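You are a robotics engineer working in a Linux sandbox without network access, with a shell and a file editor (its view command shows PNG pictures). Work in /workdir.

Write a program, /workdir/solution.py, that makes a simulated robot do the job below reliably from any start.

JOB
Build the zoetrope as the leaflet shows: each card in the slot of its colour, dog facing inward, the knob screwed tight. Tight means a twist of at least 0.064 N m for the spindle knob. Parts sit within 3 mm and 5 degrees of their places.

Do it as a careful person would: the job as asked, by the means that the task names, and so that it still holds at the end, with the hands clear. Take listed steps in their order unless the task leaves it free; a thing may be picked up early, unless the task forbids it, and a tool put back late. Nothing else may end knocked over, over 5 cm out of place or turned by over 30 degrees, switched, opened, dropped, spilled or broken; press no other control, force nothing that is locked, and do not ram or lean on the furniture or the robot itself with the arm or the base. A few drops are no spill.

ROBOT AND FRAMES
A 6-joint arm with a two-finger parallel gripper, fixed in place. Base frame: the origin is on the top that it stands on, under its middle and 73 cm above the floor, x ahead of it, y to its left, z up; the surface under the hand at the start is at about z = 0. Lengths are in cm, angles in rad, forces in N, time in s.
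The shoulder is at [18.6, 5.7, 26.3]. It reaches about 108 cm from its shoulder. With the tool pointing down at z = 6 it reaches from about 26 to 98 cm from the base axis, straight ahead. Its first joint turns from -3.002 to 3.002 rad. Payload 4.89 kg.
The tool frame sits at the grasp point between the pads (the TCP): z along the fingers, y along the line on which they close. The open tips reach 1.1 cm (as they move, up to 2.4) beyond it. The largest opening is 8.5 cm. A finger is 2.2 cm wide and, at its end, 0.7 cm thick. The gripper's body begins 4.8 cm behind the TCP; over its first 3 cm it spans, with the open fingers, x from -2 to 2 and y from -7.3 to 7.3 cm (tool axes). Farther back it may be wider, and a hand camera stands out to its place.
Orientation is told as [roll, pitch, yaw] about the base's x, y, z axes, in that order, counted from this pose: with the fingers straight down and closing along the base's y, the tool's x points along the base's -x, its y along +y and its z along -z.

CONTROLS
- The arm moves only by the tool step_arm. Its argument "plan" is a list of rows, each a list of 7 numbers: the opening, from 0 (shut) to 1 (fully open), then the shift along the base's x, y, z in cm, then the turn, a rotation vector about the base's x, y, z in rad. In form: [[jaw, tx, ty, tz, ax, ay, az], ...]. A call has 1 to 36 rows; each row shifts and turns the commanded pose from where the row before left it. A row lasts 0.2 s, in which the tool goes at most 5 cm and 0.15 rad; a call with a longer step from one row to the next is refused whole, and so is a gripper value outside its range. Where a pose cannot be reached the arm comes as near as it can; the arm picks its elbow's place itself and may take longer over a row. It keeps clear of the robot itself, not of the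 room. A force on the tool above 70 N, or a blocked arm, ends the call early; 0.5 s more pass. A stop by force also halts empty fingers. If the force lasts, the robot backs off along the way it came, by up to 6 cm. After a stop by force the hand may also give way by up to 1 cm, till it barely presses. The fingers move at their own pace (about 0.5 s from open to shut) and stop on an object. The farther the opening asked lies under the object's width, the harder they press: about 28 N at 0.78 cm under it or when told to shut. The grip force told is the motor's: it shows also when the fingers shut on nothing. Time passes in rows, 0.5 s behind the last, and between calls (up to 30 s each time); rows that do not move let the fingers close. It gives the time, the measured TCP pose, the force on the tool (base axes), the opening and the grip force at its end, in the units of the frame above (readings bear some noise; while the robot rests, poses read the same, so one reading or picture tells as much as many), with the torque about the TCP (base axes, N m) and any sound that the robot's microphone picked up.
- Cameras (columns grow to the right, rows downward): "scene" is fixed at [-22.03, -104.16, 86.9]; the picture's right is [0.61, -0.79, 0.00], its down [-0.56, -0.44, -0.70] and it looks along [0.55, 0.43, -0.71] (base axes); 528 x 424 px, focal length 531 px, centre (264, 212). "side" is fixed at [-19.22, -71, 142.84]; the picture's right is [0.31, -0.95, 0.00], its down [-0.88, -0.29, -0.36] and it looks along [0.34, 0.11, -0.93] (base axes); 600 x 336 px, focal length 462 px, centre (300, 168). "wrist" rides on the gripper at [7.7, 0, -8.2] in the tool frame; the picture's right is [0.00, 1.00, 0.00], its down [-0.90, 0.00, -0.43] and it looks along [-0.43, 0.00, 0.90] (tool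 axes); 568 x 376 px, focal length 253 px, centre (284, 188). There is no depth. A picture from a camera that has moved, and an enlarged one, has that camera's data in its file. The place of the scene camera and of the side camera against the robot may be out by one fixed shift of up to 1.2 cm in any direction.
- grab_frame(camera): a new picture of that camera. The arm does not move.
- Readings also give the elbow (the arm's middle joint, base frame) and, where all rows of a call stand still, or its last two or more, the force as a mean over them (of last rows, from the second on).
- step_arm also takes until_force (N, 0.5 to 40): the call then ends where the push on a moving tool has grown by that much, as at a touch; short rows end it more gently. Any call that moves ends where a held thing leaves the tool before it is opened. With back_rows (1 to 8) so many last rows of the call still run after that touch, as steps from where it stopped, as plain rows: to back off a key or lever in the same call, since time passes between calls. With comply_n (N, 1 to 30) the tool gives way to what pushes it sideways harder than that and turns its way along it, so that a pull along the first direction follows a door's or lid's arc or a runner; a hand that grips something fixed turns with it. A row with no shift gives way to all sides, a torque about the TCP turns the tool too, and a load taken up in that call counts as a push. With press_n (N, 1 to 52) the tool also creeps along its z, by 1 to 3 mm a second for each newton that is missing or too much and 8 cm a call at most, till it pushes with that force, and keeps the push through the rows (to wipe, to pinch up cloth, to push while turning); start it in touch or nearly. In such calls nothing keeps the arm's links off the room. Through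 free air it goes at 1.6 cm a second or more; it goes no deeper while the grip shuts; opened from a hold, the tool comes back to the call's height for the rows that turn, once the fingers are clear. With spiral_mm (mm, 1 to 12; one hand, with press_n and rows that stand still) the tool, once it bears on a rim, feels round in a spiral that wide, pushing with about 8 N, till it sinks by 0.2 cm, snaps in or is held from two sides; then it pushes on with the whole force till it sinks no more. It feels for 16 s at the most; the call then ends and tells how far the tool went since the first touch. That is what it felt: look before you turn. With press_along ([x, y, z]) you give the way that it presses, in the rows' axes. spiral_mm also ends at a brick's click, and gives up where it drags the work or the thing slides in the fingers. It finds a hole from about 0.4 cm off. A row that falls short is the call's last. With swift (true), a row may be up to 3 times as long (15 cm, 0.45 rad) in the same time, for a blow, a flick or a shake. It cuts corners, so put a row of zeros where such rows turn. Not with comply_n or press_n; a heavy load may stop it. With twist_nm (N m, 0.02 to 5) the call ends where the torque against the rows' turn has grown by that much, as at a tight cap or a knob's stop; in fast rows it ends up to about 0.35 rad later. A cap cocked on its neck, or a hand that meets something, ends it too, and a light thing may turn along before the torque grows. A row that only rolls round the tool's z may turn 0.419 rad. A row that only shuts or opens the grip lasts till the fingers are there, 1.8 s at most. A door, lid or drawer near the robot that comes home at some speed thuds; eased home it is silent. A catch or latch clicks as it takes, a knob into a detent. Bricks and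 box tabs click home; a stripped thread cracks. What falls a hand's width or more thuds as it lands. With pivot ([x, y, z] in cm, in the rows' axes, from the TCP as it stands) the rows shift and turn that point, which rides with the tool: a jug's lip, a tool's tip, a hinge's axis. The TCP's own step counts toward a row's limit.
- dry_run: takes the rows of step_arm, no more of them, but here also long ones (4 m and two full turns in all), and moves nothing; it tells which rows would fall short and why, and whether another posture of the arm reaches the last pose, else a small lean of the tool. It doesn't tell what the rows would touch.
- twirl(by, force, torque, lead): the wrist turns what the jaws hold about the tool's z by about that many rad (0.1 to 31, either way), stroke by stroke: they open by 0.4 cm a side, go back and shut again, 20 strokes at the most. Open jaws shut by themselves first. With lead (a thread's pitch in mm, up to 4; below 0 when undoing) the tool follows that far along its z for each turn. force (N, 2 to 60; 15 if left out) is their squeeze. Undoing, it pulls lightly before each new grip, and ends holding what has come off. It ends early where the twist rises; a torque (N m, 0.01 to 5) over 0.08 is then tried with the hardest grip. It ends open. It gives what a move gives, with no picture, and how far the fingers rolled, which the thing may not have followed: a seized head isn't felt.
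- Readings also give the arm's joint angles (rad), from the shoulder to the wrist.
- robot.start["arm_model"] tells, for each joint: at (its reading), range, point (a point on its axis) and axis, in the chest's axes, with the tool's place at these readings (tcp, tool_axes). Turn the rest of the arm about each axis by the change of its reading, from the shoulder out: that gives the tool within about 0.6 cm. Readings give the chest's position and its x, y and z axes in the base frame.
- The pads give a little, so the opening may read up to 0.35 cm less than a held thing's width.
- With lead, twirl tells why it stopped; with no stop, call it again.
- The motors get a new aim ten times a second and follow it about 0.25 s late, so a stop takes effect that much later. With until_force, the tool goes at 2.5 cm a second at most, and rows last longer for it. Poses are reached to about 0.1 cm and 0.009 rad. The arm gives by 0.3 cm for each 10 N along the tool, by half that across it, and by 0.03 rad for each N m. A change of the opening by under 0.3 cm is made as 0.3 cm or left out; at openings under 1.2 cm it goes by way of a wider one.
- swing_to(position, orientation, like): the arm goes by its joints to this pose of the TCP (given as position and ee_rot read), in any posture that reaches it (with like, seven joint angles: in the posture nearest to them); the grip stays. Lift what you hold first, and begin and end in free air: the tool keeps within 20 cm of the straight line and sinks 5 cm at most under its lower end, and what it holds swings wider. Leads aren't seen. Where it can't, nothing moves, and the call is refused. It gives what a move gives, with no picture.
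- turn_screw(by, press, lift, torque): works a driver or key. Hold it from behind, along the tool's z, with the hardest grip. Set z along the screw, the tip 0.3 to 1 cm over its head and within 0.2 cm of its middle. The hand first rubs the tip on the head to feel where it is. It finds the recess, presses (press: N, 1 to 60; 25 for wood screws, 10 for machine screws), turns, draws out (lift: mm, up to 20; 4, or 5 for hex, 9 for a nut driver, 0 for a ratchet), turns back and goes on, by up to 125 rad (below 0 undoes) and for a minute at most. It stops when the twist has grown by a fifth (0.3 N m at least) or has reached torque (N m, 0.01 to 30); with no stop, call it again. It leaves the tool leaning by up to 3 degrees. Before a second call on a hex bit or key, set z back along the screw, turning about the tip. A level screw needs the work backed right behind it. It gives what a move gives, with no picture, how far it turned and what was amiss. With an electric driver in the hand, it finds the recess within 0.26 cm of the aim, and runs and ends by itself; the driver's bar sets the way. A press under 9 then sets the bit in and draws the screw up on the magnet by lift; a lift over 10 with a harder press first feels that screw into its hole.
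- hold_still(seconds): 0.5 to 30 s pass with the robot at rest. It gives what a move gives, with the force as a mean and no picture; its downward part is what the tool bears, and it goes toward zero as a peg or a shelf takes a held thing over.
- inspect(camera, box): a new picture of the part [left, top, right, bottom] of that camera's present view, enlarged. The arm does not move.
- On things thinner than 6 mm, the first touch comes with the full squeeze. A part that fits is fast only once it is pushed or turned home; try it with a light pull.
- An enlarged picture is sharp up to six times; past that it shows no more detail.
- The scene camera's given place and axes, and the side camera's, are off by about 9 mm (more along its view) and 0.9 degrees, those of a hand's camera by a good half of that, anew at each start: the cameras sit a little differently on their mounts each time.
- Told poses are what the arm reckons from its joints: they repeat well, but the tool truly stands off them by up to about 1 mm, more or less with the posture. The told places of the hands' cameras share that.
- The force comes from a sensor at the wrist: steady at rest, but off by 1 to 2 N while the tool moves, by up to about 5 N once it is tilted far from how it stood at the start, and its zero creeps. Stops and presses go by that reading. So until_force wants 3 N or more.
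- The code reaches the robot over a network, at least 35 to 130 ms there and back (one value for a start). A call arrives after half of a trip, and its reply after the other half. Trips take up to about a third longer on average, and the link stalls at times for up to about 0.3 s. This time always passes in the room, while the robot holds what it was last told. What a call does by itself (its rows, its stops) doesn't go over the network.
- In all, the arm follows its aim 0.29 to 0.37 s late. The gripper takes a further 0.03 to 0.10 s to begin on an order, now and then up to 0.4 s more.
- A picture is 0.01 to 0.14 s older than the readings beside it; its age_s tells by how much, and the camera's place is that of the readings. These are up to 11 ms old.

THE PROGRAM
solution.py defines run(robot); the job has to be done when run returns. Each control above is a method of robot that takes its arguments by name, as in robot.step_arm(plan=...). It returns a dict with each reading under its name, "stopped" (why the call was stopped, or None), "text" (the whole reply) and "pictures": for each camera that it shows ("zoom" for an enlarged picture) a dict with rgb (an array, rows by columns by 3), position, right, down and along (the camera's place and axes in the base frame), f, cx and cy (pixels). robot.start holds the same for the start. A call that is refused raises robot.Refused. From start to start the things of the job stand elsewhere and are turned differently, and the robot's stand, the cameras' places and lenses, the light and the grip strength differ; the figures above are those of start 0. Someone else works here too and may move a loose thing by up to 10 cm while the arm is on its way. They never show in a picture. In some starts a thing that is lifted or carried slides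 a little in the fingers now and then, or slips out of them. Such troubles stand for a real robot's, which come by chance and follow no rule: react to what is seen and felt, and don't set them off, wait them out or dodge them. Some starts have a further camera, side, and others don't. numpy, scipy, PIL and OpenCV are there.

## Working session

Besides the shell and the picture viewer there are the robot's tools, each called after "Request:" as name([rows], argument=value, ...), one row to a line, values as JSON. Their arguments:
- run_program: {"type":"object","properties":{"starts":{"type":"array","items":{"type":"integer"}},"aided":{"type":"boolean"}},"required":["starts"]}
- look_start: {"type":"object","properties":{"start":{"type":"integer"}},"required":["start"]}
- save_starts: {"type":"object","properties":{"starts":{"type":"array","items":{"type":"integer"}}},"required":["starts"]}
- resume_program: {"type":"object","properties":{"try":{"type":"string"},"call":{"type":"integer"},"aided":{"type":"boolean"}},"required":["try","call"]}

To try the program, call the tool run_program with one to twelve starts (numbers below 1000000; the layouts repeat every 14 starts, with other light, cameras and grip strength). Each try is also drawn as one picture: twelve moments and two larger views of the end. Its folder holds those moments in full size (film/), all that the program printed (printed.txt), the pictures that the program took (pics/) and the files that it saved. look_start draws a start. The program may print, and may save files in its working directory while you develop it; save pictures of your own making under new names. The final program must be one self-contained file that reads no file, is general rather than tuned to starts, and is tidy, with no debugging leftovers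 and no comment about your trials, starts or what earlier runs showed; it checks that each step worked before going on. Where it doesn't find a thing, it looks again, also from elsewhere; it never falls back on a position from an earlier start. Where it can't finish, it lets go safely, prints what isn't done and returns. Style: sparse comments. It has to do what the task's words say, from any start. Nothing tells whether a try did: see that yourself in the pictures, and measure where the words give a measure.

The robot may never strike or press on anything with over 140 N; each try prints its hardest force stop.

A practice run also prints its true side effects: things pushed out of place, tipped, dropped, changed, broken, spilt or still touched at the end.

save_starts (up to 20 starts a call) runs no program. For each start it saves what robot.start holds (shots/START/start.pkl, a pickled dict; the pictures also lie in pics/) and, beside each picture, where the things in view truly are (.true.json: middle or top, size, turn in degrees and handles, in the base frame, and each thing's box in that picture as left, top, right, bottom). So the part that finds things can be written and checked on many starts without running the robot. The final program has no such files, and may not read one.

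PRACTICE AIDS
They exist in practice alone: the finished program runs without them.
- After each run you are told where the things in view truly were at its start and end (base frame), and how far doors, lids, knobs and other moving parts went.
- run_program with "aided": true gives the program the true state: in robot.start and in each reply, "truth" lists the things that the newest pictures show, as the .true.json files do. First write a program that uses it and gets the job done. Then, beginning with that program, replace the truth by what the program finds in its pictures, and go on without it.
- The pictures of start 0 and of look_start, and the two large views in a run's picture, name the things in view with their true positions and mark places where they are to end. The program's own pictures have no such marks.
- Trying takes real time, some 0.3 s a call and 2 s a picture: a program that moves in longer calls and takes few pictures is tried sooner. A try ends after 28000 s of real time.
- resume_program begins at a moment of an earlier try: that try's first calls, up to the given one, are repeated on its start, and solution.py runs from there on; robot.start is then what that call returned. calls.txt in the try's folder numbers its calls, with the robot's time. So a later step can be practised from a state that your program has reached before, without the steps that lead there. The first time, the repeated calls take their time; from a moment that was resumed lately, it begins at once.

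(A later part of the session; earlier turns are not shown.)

```bash
cd /workdir && sed -n 318,548p src/f_build.py
```

```text
    def leanings(self, spots, leans=LEANS):
        """For each lean, those (point, yaw) at which it helps the arm, with the lean's sign."""
        helps = [heading(yaw) @ self.arm.strain(point) for point, yaw in spots]
        for lean in leans:
            yield [(*spot, math.copysign(lean, way)) for spot, way in zip(spots, helps) if not lean or abs(way) > 0.85]

    def plan_grip(self, part, pose, leans=LEANS):
        """The grip on a round part that is in reach and keeps the hand clearest."""
        arm, hand = self.arm, hand_points(part.width + 2.2)
        obstacles = self.obstacles(pose.at, part.radius + (2.7 if pose.at[2] > 2 else 1.2))
        spots = [(pose.at, yaw) for yaw in arm.mid_yaw(pose.at) + ROLLS]
        if part is RING:
            spots = [(pose.at + vec(7.15 * heading(a), 0), a + side)
                     for a in np.arange(24) * PI / 12 for side in (PI / 2, -PI / 2)]
        for choices in self.leanings(spots, leans):
            options = []
            for point, yaw, lean in choices:
                grip = grip_pose(part, point, yaw, lean)
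                cost = 0.05 * abs(arm.roll(point, yaw)) + 0.3 * max(0, 34 - arm.radius(point)) + 3 * max(lean, 0)
                options.append((cost - clearance(grip, hand, obstacles), [grip]))
            chosen = self.choose(options, 6)
            if chosen:
                return chosen[0]
        return None

    def take(self, part, pose, grip):
        """Goes down on a part from above its grip, and lifts it."""
        way = uphill(grip) * (part.tall - part.tips + (1.6 if part is TURNTABLE else 0.9))
        self.arm.trim(Pose(grip.at + way, grip.axes))
        if not self.arm.shift(-way, 0.3, until_force=5.0):
            self.tried += either_way(grip)
            raise Trouble(f"the fingers met something on the way to the {part.name}")
        self.lift(part, pose, grip)

    def take_lightly(self, part, pose, grip):
        """Takes a thin part by its edges, with the fingertips felt down to what it lies on."""
        arm = self.arm
        self.tried += either_way(grip)
        arm.opening = part.width + 1.0
        self.travel(raised(grip, 3.5))
        arm.trim(raised(grip, 3.0))
        if not (arm.sink(grip.at[2] + 0.6, 0.3, 4.0) and arm.sink(grip.at[2] - 0.5, 0.06, 3.0)):
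            if arm.tool.at[2] > grip.at[2] + 0.3:
                raise Trouble(f"the fingers met something on the way to the {part.name}")
            arm.shift(grip.axes[:, 2] * (tip_reach(arm.opening) - tip_reach(part.width)))
        for spare in (0.6, 0.25):
            arm.jaws(part.width + spare)
        self.lift(part, pose, grip, 0.0 if part is WASHER else part.width - 0.2)

    def lift(self, part, pose, grip, opening=0.0):
        arm = self.arm
        if not max(part.width - 0.4, 0.15) < arm.jaws(opening) < part.width + 0.25:
            raise Trouble(f"the jaws shut to {arm.width} cm, which is not the {part.name}")
        self.held = arm.tool.inverse() * pose
        self.held.at[1] = grip.local(pose.at)[1]
        self.part, self.origin = part, pose
        self.bench.forget(part, pose, 2.5)
        arm.rise(arm.tool.at[2] + 2, 0.5)
        arm.rise(self.clear(arm.tool).at[2], 2.0)
        self.check_hold()

    def holds(self):
        pressing = self.arm.reply["finger_force"] > 4
        return pressing and self.part is not None and self.arm.width > max(self.part.width - 0.6, 0.15)

    def check_hold(self):
        if not self.holds():
            raise Trouble("it slipped out of the fingers")

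    def pick(self, part):
        arm = self.arm
        for _ in range(8 if part is TURNTABLE else 4):
            rough = self.locate(part)
            grip = self.plan_grip(part, rough)
            too_far = not grip and part is TURNTABLE
            if too_far:
                rim = standing(rough.at[:2] - 6.1 * arm.outward(rough.at), SLOT_TOP - 0.5)
                grip = self.plan_grip(part, rim, LEANS + (0.64, 0.76))
            if not grip:
                raise Trouble(f"the {part.name} is out of reach")
            arm.opening = 0.0 if too_far else part.width + 2.2
            self.travel(raised(grip, 9.0 if part.radius > 5 else 5.5))
            pose = self.measure(part, rough)
            if pose:
                grip = Pose(grip.at + vec(pose.at - rough.at, 0), grip.axes)
                if not too_far:
                    return self.take(part, pose, grip)
                self.draw_near(pose, grip)
                continue
            pose = part is WASHER and self.measure(part, standing(rough.at))
            low_grip = pose and self.plan_grip(part, pose)
            if low_grip:
                return self.take_lightly(part, pose, raised(low_grip, 0.3))
            self.tried.append(grip)
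        raise Trouble(f"the {part.name} is not to be made out from close by")

    def draw_near(self, pose, over_rim):
        """Slides the turntable toward the robot, the clearest way, with the fingertips pressed on its rim."""
        arm, obstacles = self.arm, self.obstacles(pose.at, TURNTABLE.radius + 1.2)
        bodies = np.vstack([hand_points(0.0), over_rim.local(pose.world(drum(TURNTABLE.radius, 0.0, 0.0)))])
        angles = bearing(arm.outward(pose.at)) + np.array(sorted(np.linspace(-1.35, 1.35, 9), key=abs))
        ways = [vec(-4.0 * heading(angle), 0) for angle in angles]
        way = min(ways, key=lambda d: sum(crowding(Pose(k * d) * over_rim, bodies, obstacles) / k for k in (1, 2)))
        self.travel(over_rim)
        arm.sink(over_rim.at[2] - 1.5, 0.1, 3.0)
        arm.shift(way, 0.3, press_n=4.0, press_along=[0.0, 0.0, -1.0])
        self.bench.move(TURNTABLE, pose, Pose(pose.at + way, pose.axes))

    def measure_hold(self, knocked=False):
        """Measures how the held part sits in the fingers."""
        self.check_hold()
        part, pose = self.part, self.arm.tool * self.held
        view = self.arm.look(np.vstack([raised(pose, dz).world(part.hull(0.6)) for dz in (0.0, part.tips - part.tall)]))
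        held = fit_held_card(view, part, self.held, knocked) if part in CARDS else fit_hold(view, part, self.held)
        if not held:
            raise Trouble(f"the {part.name} is not to be made out in the fingers")
        self.held = held

    def holding(self, pose):
        """The tool's pose that puts the held part at `pose`."""
        return pose * self.held.inverse()

    def underside(self):
        return float((self.arm.tool * self.held).at[2])

    def lower(self, z, step, force):
        """Lowers the held part's underside to a height; tells whether nothing was met."""
        free = self.arm.sink(self.arm.tool.at[2] + z - self.underside(), step, force)
        self.check_hold()
        return free

    def release(self):
        arm, self.part = self.arm, None
        arm.jaws(arm.width + 1.3)
        arm.rise(arm.tool.at[2] + 2.5, 1.0)
        arm.rise(self.clear(arm.tool).at[2])

    def recover(self):
        """Puts back what the hand holds and takes the hand up."""
        arm, part = self.arm, self.origin and self.part
        try:
            arm.jaws(arm.opening)
            if part and self.holds():
                self.travel(self.holding(raised(self.origin, 2.0)))
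                arm.trim(self.holding(raised(self.origin, 2.0)))
                self.lower(self.origin.at[2] - 0.3, 0.1, 5.0)
        except Trouble as trouble:
            print(f"  while putting back: {trouble}")
        if part:
            self.stray = standing(arm.tool.world(self.held.at), part.rest, self.origin.yaw)
            self.bench.move(part, self.origin, self.stray)
        self.release()

    # The spindle

    def plan_placing(self, z, rolls=ROLLS[1:-1], liked=0.0):
        """The yaw of the held part over the spindle that is in reach and keeps the hand clearest."""
        arm, hand = self.arm, hand_points(self.part.width + 1.3)
        obstacles = self.obstacles(self.foot.at, 8.5)
        plain = self.holding(standing(self.foot.at, z))
        options = []
        for roll in rolls:
            tool = swung(plain, self.foot.at, roll - arm.roll(self.foot.at, yaw_and_lean(plain.axes)[0]))
            options.append((0.2 * abs(roll - liked) - clearance(tool, hand, obstacles), [tool]))
        chosen = self.choose(options)
        if not chosen:
            raise Trouble("the foot is out of reach")
        return (chosen[0] * self.held).yaw

    def over_spindle(self, yaw, aside=(0.0, 0.0)):
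        """Brings the held part just above the spindle's tip."""
        def tool(z):
            return self.holding(standing(self.foot.at[:2] + aside, z, yaw))

        if self.part is TURNTABLE:
            self.travel(tool(SPINDLE_TOP + 1.5))
        else:
            self.view_stand(lambda: tool(SPINDLE_TOP + 2.0))
        self.measure_hold()
        self.arm.trim(tool(SPINDLE_TOP + 1.2))
        self.arm.trim(tool(SPINDLE_TOP + 0.4))

    def thread(self, part, seat):
        """Slides a part down the spindle."""
        self.pick(part)
        yaw = self.plan_placing(seat, liked=-2.5 if part is TURNTABLE else 0.0)
        for aside in PROBES[:4 if part is TURNTABLE else None]:
            self.over_spindle(yaw, aside)
            landed = (self.lower(SPINDLE_TOP - 0.8, 0.1, 8.0) and self.lower(seat + 0.5, 0.4, 10.0)
                      and not self.lower(seat - 1.0, 0.08, 5.0))
            if landed and abs(self.underside() - seat) < (0.6 if part is WASHER else 0.35):
                break
            print(f"  the {part.name} stopped {self.underside() - seat:.1f} cm above its seat")
        else:
            raise Trouble(f"the {part.name} does not go on")
        if part is TURNTABLE:
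            self.wheel = standing(self.foot.at, seat, (self.arm.tool * self.held).yaw)
        self.release()

    def threaded(self, part, seat):
        """Whether a part is seen to be on the spindle."""
        for roll in (0.0, 2.0):
            self.view_stand(lambda: self.arm.pose(self.foot.at, 17.0, roll))
            pose = self.measure(part, self.wheel if part is TURNTABLE and self.wheel else raised(self.foot, seat))
            if pose and norm(pose.at[:2] - self.foot.at[:2]) < 0.25:
                self.wheel = pose if part is TURNTABLE else self.wheel
                return True
        return False

    def fit_knob(self):
        arm = self.arm
        if self.knob_on and self.threaded(KNOB, KNOB_SEAT + 0.4):
            grip = grip_pose(KNOB, vec(self.foot.at, KNOB_SEAT), arm.mid_yaw(self.foot.at) + 2.6)
            arm.opening = KNOB.width + 1.3
            self.travel(raised(grip, 3.5))
            arm.trim(raised(grip, 3.5))
            if not arm.sink(grip.at[2], 0.3, 5.0):
                raise Trouble("the fingers met something on the way to the knob")
            arm.jaws(0.0)
            self.part, self.held = KNOB, arm.tool.inverse() * raised(self.foot, KNOB_SEAT)
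        else:
            self.turned = 0.0
            self.pick(KNOB)
            self.over_spindle(self.plan_placing(SPINDLE_TOP, liked=2.6))
            if self.lower(SPINDLE_TOP - 0.8, 0.08, 5.0):
                raise Trouble("the knob missed the spindle")
        self.knob_on, self.origin = True, None
        self.screw()

    def stroke(self, angle, step, **options):
```

```bash
cd /workdir && cat src/a_base.py src/b_arm.py
```

```text
"""Builds the running dog zoetrope. Lengths are in cm, angles in rad, in the robot's base frame."""
import contextlib
import itertools
import math

import cv2
import numpy as np
from scipy.spatial.transform import Rotation

PI = math.pi
UP = np.array([0.0, 0.0, 1.0])
DOWN_POSE = np.diag([-1.0, 1.0, -1.0])
FULL_OPENING = 8.52


class Trouble(Exception):
    """A step did not work and may be tried again."""


def vec(xy, z):
    return np.array([xy[0], xy[1], z], float)


def heading(a):
    return np.array([math.cos(a), math.sin(a)])


def bearing(v):
    return math.atan2(v[1], v[0])


def norm(v):
    return float(np.linalg.norm(v))


def wrap(a, period=2 * PI):
    return (a + period / 2) % period - period / 2


def grid(*spans):
    """All combinations of values within each (extent, step) about zero."""
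    values = [np.arange(-round(extent / step), round(extent / step) + 1) * step for extent, step in spans]
    return np.stack(np.meshgrid(*values, indexing="ij"), -1).reshape(-1, len(spans))


def turn(rotvec):
    return cv2.Rodrigues(np.asarray(rotvec, float))[0]


def rotvec(matrix):
    return Rotation.from_matrix(matrix).as_rotvec()


def attitude(yaw, lean=(0.0, 0.0)):
    """Tool axes for a yaw, with the fingertips then swung toward `lean` by its length."""
    return turn([lean[1], -lean[0], 0.0]) @ turn([0.0, 0.0, yaw]) @ DOWN_POSE


def yaw_and_lean(axes):
    z = axes[:, 2]
    lean = z[:2] / max(norm(z[:2]), 1e-9) * math.atan2(norm(z[:2]), -z[2])
    return bearing(-(turn([-lean[1], lean[0], 0.0]) @ axes)[:, 0]), lean


def tip_reach(opening):
    """How far the fingertips stand beyond the TCP at an opening."""
    return float(np.interp(opening, [0, 1.5, 3, 4.5, 6, 7.5, 8.5], [2.42, 2.41, 2.33, 2.16, 1.88, 1.47, 1.1]))


class Pose:
    def __init__(self, at, axes=None):
        self.at = np.array(at, float)
        self.axes = np.eye(3) if axes is None else axes

    def world(self, points):
        return np.asarray(points, float) @ self.axes.T + self.at

    def local(self, points):
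        return (np.asarray(points, float) - self.at) @ self.axes

    def __mul__(self, other):
        return Pose(self.world(other.at), self.axes @ other.axes)

    def inverse(self):
        return Pose(-self.at @ self.axes, self.axes.T)

    def nudged(self, d):
        """Shifted and turned along its own axes."""
        return self * Pose(d[:3], turn(d[3:6]))

    @property
    def yaw(self):
        return bearing(self.axes[:, 0])


def standing(xy, z=0.0, yaw=0.0):
    return Pose(vec(xy, z), turn(UP * yaw))


def raised(pose, by):
    return Pose(pose.at + UP * by, pose.axes)


def swung(pose, xy, angle):
    """A pose turned about an upright axis."""
    return standing(xy, 0.0, angle) * Pose(pose.at - vec(xy, 0.0), pose.axes)


class View:
    """A picture with its camera."""

    def __init__(self, picture):
        self.rgb = picture["rgb"]
        self.f = float(picture["f"])
        self.centre = np.array([picture["cx"], picture["cy"]], float) - 0.5
        axes = Rotation.from_matrix(np.array([picture[k] for k in ("right", "down", "along")]).T).as_matrix()
        self.eye = Pose(picture["position"], axes)
        self.tool = None
        self.size = np.array(self.rgb.shape[1::-1])
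        self.smooth = cv2.GaussianBlur(self.rgb.astype(np.float32), (0, 0), 0.8)
        self.cover = np.zeros(self.rgb.shape[:2], np.uint8)

    def project(self, points):
        q = self.eye.local(points)
        return self.centre + self.f * q[..., :2] / np.maximum(q[..., 2:], 1e-3)

    def on_level(self, pixels, z):
        q = (np.asarray(pixels, float) - self.centre) / self.f
        ray = np.concatenate([q, np.ones_like(q[..., :1])], -1) @ self.eye.axes.T
        return self.eye.at + ray * (z - self.eye.at[2]) / np.minimum(ray[..., 2:], -1e-3)

    def scale(self, point):
        """Pixels per cm at a point."""
        return self.f / max(self.eye.local(point)[2], 1e-3)

    def block(self, corners):
        """Marks a convex body as standing in the way."""
        hull = cv2.convexHull(np.clip(self.project(corners), -2e4, 2e4).round().astype(np.int32))
        cv2.fillConvexPoly(self.cover, hull, 1)

    def shows(self, pixels, margin=1):
        p = np.clip(pixels.round(), 0, self.size - 1).astype(int)
        inside = np.all((pixels >= margin) & (pixels <= self.size - 1 - margin), -1)
        return inside & (self.cover[p[..., 1], p[..., 0]] == 0)

    def sample(self, pixels):
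        grid = np.asarray(pixels, np.float32).reshape(len(pixels), -1, 2)
        colours = cv2.remap(self.smooth, grid, None, cv2.INTER_LINEAR, borderMode=cv2.BORDER_REPLICATE)
        return colours.reshape(*np.shape(pixels)[:-1], 3)


def box(x, y, z):
    return np.array([[a, b, c] for a in x for b in y for c in z], float)


def drum(radius, z0, z1, sides=16):
    return np.array([vec(radius * heading(a), z) for a in np.arange(sides) * 2 * PI / sides for z in (z0, z1)])


def finger_bodies(opening):
    """Convex pieces, in tool axes, that enclose the two fingers."""
    tip, gap = tip_reach(opening), opening / 2
    pad = box((-1.2, 1.2), (gap - 0.05, gap + 0.85), (tip + 0.08, tip - 3.9))
    joint = np.vstack([box((-0.9, 0.9), (gap + 0.5, gap + 1.5), (tip - 0.8,)),
                       box((-1.5, 1.5), (gap + 0.2, gap + 2.6), (tip - 4.0,))])
    link = np.vstack([box((-2.0, 2.0), (gap - 0.1, gap + 3.2), (tip - 4.0,)), box((-2.1, 2.1), (0.0, 7.4), (-6.0,))])
    return [body * [1, side, 1] for body in (pad, joint, link) for side in (1, -1)]


class Arm:
    """Motion and pictures."""

    def __init__(self, robot):
        self.robot = robot
        model = robot.start["arm_model"]
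        self.axis = np.array(model["point"][0][:2]) + robot.start["chest position"][:2]
        self.offset = abs(float((np.array(model["tcp"]) - model["point"][0]) @ model["axis"][1]))
        self.roll_limit = min(np.abs(model["range"][-1])) - 0.1
        self.opening = FULL_OPENING
        self.aim = Pose([0.0, 0.0, -100.0])
        self.note(robot.start)
        self.lens = View(robot.start["pictures"]["wrist"])
        self.mount = self.tool.inverse() * self.lens.eye

    def note(self, reply):
        self.reply = reply
        self.tool = Pose(reply["position"], Rotation.from_euler("xyz", reply["ee_rot"]).as_matrix() @ DOWN_POSE)
        self.width = reply["width"]
        self.force = np.array(reply["wrist_force"], float)
        astray = norm(self.tool.at - self.aim.at) > 0.13 or norm(rotvec(self.tool.axes @ self.aim.axes.T)) > 0.008
        if astray or reply["stopped"]:
            self.aim = self.tool
        return reply

    def mid_yaw(self, xy):
        """The yaw at which the wrist joint is in the middle of its range."""
        d = np.asarray(xy[:2]) - self.axis
        return bearing(d) - math.asin(min(1.0, self.offset / norm(d)))

    def roll(self, xy, yaw):
        return wrap(yaw - self.mid_yaw(xy))

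    def pose(self, xy, z, roll=0.0, lean=(0.0, 0.0)):
        """The tool pointing down, with the wrist turned from the middle of its range."""
        limit = self.roll_limit - 0.1
        return Pose(vec(xy, z), attitude(self.mid_yaw(xy) + float(np.clip(roll, -limit, limit)), lean))

    def radius(self, xy):
        return norm(np.asarray(xy[:2]) - self.axis)

    def outward(self, xy):
        return (np.asarray(xy[:2]) - self.axis) / self.radius(xy)

    def follow(self, poses, **options):
        """Runs through tool poses; tells whether the last one was reached unhindered."""
        for i in range(0, len(poses), 36):
            plan = self.rows(poses[i:i + 36])
            self.aim = pose = poses[i + len(plan) - 1]
            try:
                self.note(self.robot.step_arm(plan=plan, **options))
            except self.robot.Refused as refusal:
                self.aim = self.tool
                raise Trouble(f"a move was refused ({refusal})")
            if "left the tool" in (self.reply["stopped"] or ""):
                raise Trouble("it slipped out of the fingers")
            if self.reply["stopped"] or norm(self.tool.at - pose.at) > 0.8:
                return False
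        return norm(rotvec(self.tool.axes @ pose.axes.T)) < 0.05

    def path(self, goal, step, start=None):
        """Poses to a goal, within the wrist's range and round the robot's column."""
        start = start or self.aim
        (yaw0, lean0), (yaw, lean) = yaw_and_lean(start.axes), yaw_and_lean(goal.axes)
        roll0, limit = self.roll(start.at, yaw0), self.roll_limit + 0.07
        roll = float(np.clip(self.roll(goal.at, yaw), -limit, limit))
        nearest = min(self.radius(start.at), self.radius(goal.at), 34.0)
        rows = max(1, int(abs(roll - roll0) / 0.16), int(norm(goal.at - start.at) / step))
        while True:
            poses = [start]
            for t in np.arange(1, rows + 1) / rows:
                p = start.at + (goal.at - start.at) * t
                p[:2] = self.axis + self.outward(p) * max(self.radius(p), nearest)
                axes = attitude(self.mid_yaw(p) + roll0 + (roll - roll0) * t, lean0 + (lean - lean0) * t)
                poses.append(Pose(p, axes))
            if all(norm(b.at - a.at) <= step and np.trace(b.axes @ a.axes.T) > 2.982 for a, b in zip(poses, poses[1:])):
                return poses[1:]
            rows += 1 + rows // 8

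    def rows(self, poses):
        return [[self.opening / FULL_OPENING, *map(float, b.at - a.at), *map(float, rotvec(b.axes @ a.axes.T))]
                for a, b in zip([self.aim] + poses, poses)]

    def strain(self, xy):
        """The direction in which a place is hard to reach."""
        out = self.outward(xy)
        if self.radius(xy) > 76 or self.radius(xy) < 33:
            return out * np.sign(self.radius(xy) - 50)
        return heading(bearing(out) + math.copysign(PI / 2, out[1]))

    def awkwardness(self, places):
        """How far places lie outside the zone that the arm reaches with ease."""
        x, y = np.moveaxis(places - self.axis, -1, 0)
        radius = np.hypot(x, y)
        return np.maximum(np.abs(radius - 60) - 16, 0) + radius * np.maximum(np.abs(np.arctan2(y, x)) - 1.42, 0)

    def can_reach(self, goals, spare=0.8):
        """Whether the arm gets to these poses in turn, with a little to spare."""
        if any(abs(self.roll(goal.at, yaw_and_lean(goal.axes)[0])) > self.roll_limit for goal in goals):
            return False
        poses = [self.aim]
        for goal in goals:
            beyond = Pose(goal.at + vec(self.strain(goal.at) * spare, 0), goal.axes)
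            poses += self.path(beyond, 4.0, poses[-1])[::-6][::-1]
        return "would fall short" not in self.robot.dry_run(plan=self.rows(poses[1:][-36:]))

    def move(self, goal, step=4.0, **options):
        poses = self.path(goal, step)
        return self.follow(poses + poses[-1:], **options)

    def go(self, goal, step=4.0):
        if not self.move(goal, step):
            raise Trouble(f"the arm did not get to {np.round(goal.at, 1)} ({self.reply['stopped'] or 'out of reach'})")

    def trim(self, goal):
        """Creeps up on a pose through the play of the joints."""
        self.go(goal, 2.0)
        for _ in range(5):
            error, twist = goal.at - self.tool.at, rotvec(goal.axes @ self.tool.axes.T)
            if norm(error[:2]) < 0.04 and abs(error[2]) < 0.08 and norm(twist) < 0.005:
                break
            self.follow([Pose(self.aim.at + 0.7 * error, turn(0.7 * twist) @ self.aim.axes)] * 2)

    def shift(self, d, step=2.0, **options):
        n = max(1, math.ceil(norm(d) / step))
        return self.follow([Pose(self.aim.at + np.array(d) * k / n, self.aim.axes) for k in range(1, n + 1)], **options)

    def sink(self, z, step=0.5, force=5.0):
        """Lowers the TCP to a height; tells whether nothing was met."""
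        return self.shift(UP * (z - self.tool.at[2]), step, until_force=force)

    def rise(self, z, step=3.0):
        return self.tool.at[2] >= z - 0.1 or self.shift(UP * (z - self.tool.at[2]), step)

    def come_forward(self, z):
        """Rises and swings round to the front; far at the side the robot's body bars a straight way."""
        for _ in range(10):
            side = bearing(self.outward(self.tool.at))
            if abs(side) > 1.4:
                self.follow([swung(self.aim, self.axis, -math.copysign(0.04 * k, side)) for k in range(1, 5)])
            self.rise(z)

    def jaws(self, opening):
        self.opening = float(np.clip(opening, 0, FULL_OPENING))
        self.follow([self.aim] * 3)
        return self.width

    def look(self, points=None):
        """A wrist picture, enlarged onto the given points, with the fingers masked."""
        lens = self.lens
        lens.eye = self.tool * self.mount
        half = lens.size / 2
        if points is not None:
            pixels = np.clip(lens.project(points), 0, lens.size)
            low, high = pixels.min(0), pixels.max(0)
            half = half * np.clip(((high - low) / lens.size).max(), 1 / 6, 1)
        if half[0] > 0.47 * lens.size[0]:
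            view = View(self.robot.grab_frame(camera="wrist")["pictures"]["wrist"])
        else:
            middle = np.clip((low + high) / 2, half, lens.size - half)
            frame = [int(round(v)) for v in (*(middle - half), *(middle + half))]
            view = View(self.robot.inspect(camera="wrist", box=frame)["pictures"]["zoom"])
        view.tool, view.eye = self.tool, lens.eye
        for body in finger_bodies(self.width):
            view.block(self.tool.world(body))
        return view
```

```bash
cd /workdir && cat src/c_fit.py src/d_parts.py; cat src/x_drop2.py
```

```text
def fall(strips, kind):
    """How strongly the colour changes from a part to its outside along strips across its edge."""
    def drop(level):
        return (level[:, :-4] + level[:, 1:-3] - level[:, 3:-1] - level[:, 4:]) / 2

    r, g, b = np.moveaxis(strips, -1, 0)
    total = r + g + b + 20
    if kind == "red":
        return drop((r - g) / total)
    if kind == "brass":
        return drop((0.65 * r + 0.35 * g - b) / total)
    if kind == "white":
        return drop(0.25 * np.log(b + 12))
    if kind == "any":
        return 0.25 * np.linalg.norm(drop(np.log(strips + 25)), axis=-1)
    half = strips.shape[1] // 2
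    inner, outer = np.median(strips[:, :half], (0, 1)), np.median(strips[:, half:], (0, 1))
    return drop(strips @ (inner - outer)) * 2 / (norm(inner - outer) * (inner + outer).sum() + 1e-6)


def circle(radius, z, kind, inward=False, count=72):
    a = np.arange(count) * 2 * PI / count
    out = np.stack([np.cos(a), np.sin(a), 0 * a], 1)
    return out * radius + UP * z, np.cross(UP, out), -out if inward else out, kind


def segment(a, b, outward, kind, count=10):
    points = np.linspace(a, b, count)
    return points, np.tile(np.subtract(b, a) / norm(np.subtract(b, a)), (count, 1)), np.tile(outward, (count, 1)), kind


def silhouette(profile, eye, kind, inward=False, count=72):
    """The rim of a turned part as seen from `eye`; the profile lists (radius, height)."""
    out, along, _, _ = circle(1.0, 0.0, kind, count=count)
    profile = np.array(profile, float)
    rings = out[:, None] * profile[:, :1] + UP * profile[:, 1:]
    normal = np.cross(along[:, None], rings - eye)
    normal /= np.linalg.norm(normal, axis=-1, keepdims=True)
    normal *= np.sign(np.sum(normal * out[:, None], -1, keepdims=True)) * (-1 if inward else 1)
    overhang = np.einsum("aik,aijk->aij", normal, rings[:, None] - rings[:, :, None]).max(-1)
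    pick = np.arange(count), overhang.argmin(1)
    return rings[pick], along, normal[pick], kind


def trace(view, pose, outline, reach):
    """Looks for each edge of an outline within `reach`; gives points, pixels found, normals and the number sought."""
    found, sought = [(np.zeros((0, 3)), np.zeros((0, 2)), np.zeros((0, 2)))], 0
    for points, along, outward, kind in outline:
        world = pose.world(points)
        pixels = view.project(world)
        keep = view.shows(pixels, 3)
        if not keep.any():
            continue
        points, world, pixels = points[keep], world[keep], pixels[keep]
        tangent = view.project(world + 0.01 * along[keep] @ pose.axes.T) - pixels
        tangent /= np.linalg.norm(tangent, axis=1, keepdims=True) + 1e-12
        normal = tangent[:, ::-1] * [1, -1]
        outside = view.project(world + 0.01 * outward[keep] @ pose.axes.T) - pixels
        normal *= np.sign(np.sum(normal * outside, 1))[:, None]
        span = max(reach * view.scale(world.mean(0)), 2.5)
        steps = np.arange(-math.ceil(span) - 3, math.ceil(span) + 4)
        strip = view.sample(pixels[:, None, None] + steps[:, None, None] * normal[:, None, None]
                            + np.arange(-2, 3)[:, None] * tangent[:, None, None]).mean(2)
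        change = fall(strip, kind)
        steps = steps[2:-2]
        best = (change * (1 - 0.4 * (steps / steps[-1]) ** 2))[:, 1:-1].argmax(1) + 1
        before, peak, after = (change[np.arange(len(best)), best + k] for k in (-1, 0, 1))
        offset = steps[best] + np.clip((before - after) / np.minimum(2 * (before + after - 2 * peak), -1e-9), -1, 1)
        good = (peak > 0.03) & (np.abs(offset) < steps[-1] - 0.5)
        found.append((points[good], (pixels + offset[:, None] * normal)[good], normal[good]))
        sought += len(pixels)
    return (*(np.concatenate(part) for part in zip(*found)), sought)


def solve(misfit, start, spread, tolerance):
    """Robust Gauss-Newton; `spread` is each unknown's prior deviation from zero, 0 to hold it."""
    x, spread = np.array(start, float), np.array(spread, float)
    free = np.flatnonzero(spread)
    for _ in range(6):
        r = misfit(x) / tolerance
        jacobian = np.stack([(misfit(x + 1e-4 * np.eye(len(x))[i]) / tolerance - r) / 1e-4 for i in free], 1)
        weighted = jacobian.T / (1 + r ** 2) ** 1.5
        x[free] -= np.linalg.solve(weighted @ jacobian + np.diag(spread[free] ** -2.0),
                                   weighted @ r + x[free] * spread[free] ** -2.0)
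    return x


def edge_misfit(view, pose, marks):
    points, pixels, normals, _ = marks
    return np.sum((view.project(pose.world(points)) - pixels) * normals, 1) / view.scale(pose.at)


def fit(views, shape, guess, spread, reaches):
    """Fits a shape's edges in pictures; gives its pose and the share of the edges that agree."""
    x, pose = np.zeros(6), guess
    for reach in reaches:
        marks = [trace(v, pose, shape(pose.local(v.eye.at)), reach) for v in views]
        if sum(len(m[0]) for m in marks) < 8:
            return guess, 0.0

        def misfit(d):
            moved = guess.nudged(d)
            return np.concatenate([edge_misfit(v, moved, m) for v, m in zip(views, marks)])

        x = solve(misfit, x, spread, max(reach / 3, 0.02))
        pose = guess.nudged(x)
    limit = max(0.04, 1.2 / views[0].scale(pose.at))
    return pose, float(np.sum(np.abs(misfit(x)) < limit)) / sum(m[3] for m in marks)


def likeliest(view, shape, poses, handicaps=0.0):
    """Of many poses, the one whose outline runs best along edges of the picture."""
    middle = poses[len(poses) // 2]
    outline = shape(middle.local(view.eye.at))
    points, along = (np.concatenate([edge[k] for edge in outline]) for k in (0, 1))
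    blur = max(1.0, 0.035 * view.scale(middle.at))
    shades = cv2.GaussianBlur(np.log(view.smooth + 25), (0, 0), blur)
    slopes = [cv2.Sobel(shades, cv2.CV_32F, *d) * blur / 8 for d in ((1, 0), (0, 1))]
    at, axes = np.array([p.at for p in poses]), np.array([p.axes for p in poses])
    pixels, ahead = (view.project(np.einsum("pij,nj->pni", axes, q) + at[:, None])
                     for q in (points, points + 0.01 * along))
    tangent = (ahead - pixels) / (np.linalg.norm(ahead - pixels, axis=-1, keepdims=True) + 1e-12)
    du, dv = (cv2.remap(s, pixels.astype(np.float32), None, cv2.INTER_LINEAR) for s in slopes)
    across = np.linalg.norm(du * tangent[..., 1:] - dv * tangent[..., :1], axis=-1)
    astray = np.linalg.norm(du * tangent[..., :1] + dv * tangent[..., 1:], axis=-1)
    strength = np.maximum(across - 2 * astray, 0)
    score = np.where(view.shows(pixels), strength / (strength + 0.06), 0.15).mean(1)
    return poses[int((score - handicaps).argmax())]


SPINDLE_TOP = 8.2
TIGHT = 0.064
SLOT_RADIUS, SLOT_FLOOR, SLOT_TOP = 6.79, 0.6, 2.0
CARD_HALF, CARD_THICK, CARD_TALL, CARD_BAND = 2.5, 0.3, 7.8, 1.65
CARD_TOP = box(np.linspace(-CARD_HALF, CARD_HALF, 6), (0.0,), (CARD_TALL,))


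def foot_shape(eye):
    return [silhouette([(6.29, 0.15), (6.36, 1.1)], eye, "red")]


def collar_shape(eye):
    return [silhouette([(1.195, 0.03), (1.195, 1.8)], eye, "brass")]


def knob_shape(eye):
    return [silhouette([(1.11, 0.0), (1.475, 1.15), (1.475, 2.175), (1.09, 2.4)], eye, "brass")]


def near_collar_shape(eye):
    return collar_shape(eye) + [circle(1.195, 1.8, "any", count=36), circle(0.513, 1.8, "any", count=28)]


def near_knob_shape(eye):
    return knob_shape(eye) + [circle(1.09, 2.39, "any", count=40)]


def washer_shape(eye, kind="white"):
    return [silhouette([(1.3, 0.0), (1.3, 0.3)], eye, kind),
            silhouette([(0.432, 0.06), (0.432, 0.27)], eye, kind, True, 24)]


def shaded_washer_shape(eye):
    return washer_shape(eye, "any")


def ring_shape(eye):
    return [silhouette([(8.09, 0.0), (8.09, 1.3)], eye, "red"),
            silhouette([(6.31, 0.72), (6.26, 1.24)], eye, "red", True)]


def sector(k):
    return standing((0, 0), 0.62, -k * PI / 4)


def sector_shape(eye):
    edges, slope = [], math.tan(PI / 8)
    for k in range(8):
        s = sector(k)
        edges.append(segment(s.world([3.6, -1.1, 0]), s.world([3.6, 1.1, 0]), -s.axes[:, 0], "step", 8))
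        for side in (1, -1):
            ends = [s.world([x, side * (x * slope - 0.2), 0]) for x in (3.8, 4.9)]
            edges.append(segment(*ends, side * s.axes[:, 1], "step", 5))
    return edges


def slot(k):
    """Where card k stands on the turntable; a card's y axis leaves its picture side."""
    return standing(SLOT_RADIUS * heading(-k * PI / 4), SLOT_FLOOR, PI / 2 - k * PI / 4)


def card_outline(low, high, eye, kind):
    """The edges that bound a card between two heights, as seen from `eye`."""
    edges, bounds = [], np.array([(-CARD_HALF, -CARD_THICK / 2, low), (CARD_HALF, CARD_THICK / 2, high)])
    for i in range(3):
        j, k = (i + 1) % 3, (i + 2) % 3
        for a in (0, 1):
            for b in (0, 1):
                corner, out = bounds[0].copy(), np.zeros(3)
                corner[j], corner[k], out[j], out[k] = bounds[a, j], bounds[b, k], 2 * a - 1, 2 * b - 1
                facing = (eye - corner) * out
                if facing[j] * facing[k] < 0:
                    way = np.eye(3)[i] * (bounds[1, i] - bounds[0, i])
                    normal = np.cross(way, corner - eye)
                    normal *= np.sign(normal @ out) / norm(normal)
                    inset = min(0.3, 0.12 / norm(way))
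                    count = int(np.clip(norm(way) * 3, 3, 14))
                    edges.append(segment(corner + inset * way, corner + (1 - inset) * way, normal, kind, count))
    return edges


def band_shape(eye):
    return card_outline(CARD_TALL - CARD_BAND, CARD_TALL, eye, "step")


def card_shape(eye):
    return band_shape(eye) + card_outline(0.0, CARD_TALL - CARD_BAND, eye, "any")


def held_card_shape(eye):
    """Of a card seen edge on: the near lower corner, the start of the band and the far upper corner."""
    near = math.copysign(CARD_HALF, eye[0])
    return [segment([x, -0.06, z], [x, 0.06, z], UP, "any", 5)
            for x, z in ((near, 0.0), (near, CARD_TALL - CARD_BAND), (-near, CARD_TALL))]


def carried(shape, pose):
    """A shape in the axes in which `pose` places it."""
    return lambda eye: [(pose.world(points), along @ pose.axes.T, out @ pose.axes.T, kind)
                        for points, along, out, kind in shape(pose.local(eye))]


class Part:
    """`width` is what the jaws span, `tips` where the fingertips go above the underside."""

    def __init__(self, name, shape, held_shape, radius, tall, width, tips, rest=0.0):
        self.name, self.shape, self.held_shape = name, shape, held_shape
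        self.radius, self.tall, self.width, self.tips, self.rest = radius, tall, width, tips, rest

    def hull(self, margin=0.0):
        if self.shape is band_shape:
            sides = [(-half - margin, half + margin) for half in (CARD_HALF, CARD_THICK / 2)]
            return box(*sides, (-margin, CARD_TALL + margin))
        return drum(self.radius + margin, -margin, self.tall + margin)


COLOUR_NAMES = ("red", "orange", "yellow", "green", "teal", "blue", "purple", "pink")
COLLAR = Part("collar", collar_shape, near_collar_shape, 1.2, 1.8, 2.4, 0.3)
WASHER = Part("washer", washer_shape, shaded_washer_shape, 1.3, 0.3, 2.6, -0.25, 2.1)
TURNTABLE = Part("turntable", sector_shape, sector_shape, 7.95, 2.0, 2.8, 1.0)
KNOB = Part("knob", knob_shape, near_knob_shape, 1.5, 2.4, 2.95, 0.8)
RING = Part("ring", ring_shape, ring_shape, 8.1, 1.3, 1.85, 0.2)
CARDS = [Part(f"{colour} card", band_shape, held_card_shape, CARD_HALF, CARD_TALL, CARD_THICK, 4.9, 1.6)
         for colour in COLOUR_NAMES]
FOOT_TOP, COLLAR_TOP, TURNTABLE_SEAT, HUB_TOP, KNOB_SEAT, RING_SEAT = 2.0, 3.8, 4.1, 6.9, 7.25, 11.65

STATE["extra"] = 4000
_rng = np.random.default_rng(int(_time.time()) % 100000)
_take = Builder.take
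_dropped = {}
def take(self, part, pose, grip):
    _take(self, part, pose, grip)
    if _dropped.get(part, 0) >= DROPS.get(part.name.split()[-1], 0) or (part in CARDS and _rng.uniform() > 0.5): 
        _dropped[part] = 9
        return
    _dropped[part] = _dropped.get(part, 0) + 1
    arm = self.arm
    way = self.foot.at[:2] - pose.at[:2]
    d = way / norm(way) * _rng.choice([0, _rng.uniform(0, 1) * max(norm(way) - 9, 1)], p=[0.3, 0.7])
    goal = Pose(arm.tool.at + vec(d, 0), turn(UP * _rng.uniform(-0.3, 0.3) * (norm(d) > 0)) @ arm.tool.axes)
    arm.move(goal, 2.5)
    w = arm.width
    arm.opening = w + 0.5
    arm.follow([Pose(arm.aim.at + vec(d / max(norm(d), 1) * k * 0.8, 0), arm.aim.axes) for k in range(1, 4)])
    arm.jaws(0.0)
    print("DROPPED", part.name, "from", pose.at, "at", arm.tool.at)
    raise Trouble("it slipped out of the fingers")
Builder.take = take
def recover(self):
    part = self.part
    _recover(self)
    if part:
        self.overlook(self.arm.tool.at); LOG[-1][3]["drop"] = part.name
        for t in STATE.get("last", []):
            if norm(np.array(t["centre"][:2]) - self.arm.tool.at[:2]) < 20 and part.name.split()[-1] in t["name"] and "rack" not in t["name"] and (t["tilt"] > 4 or part not in CARDS): print("   NOTE after", part.name, "|", t["name"], t["centre"], t["tilt"])
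Builder.recover = recover
```

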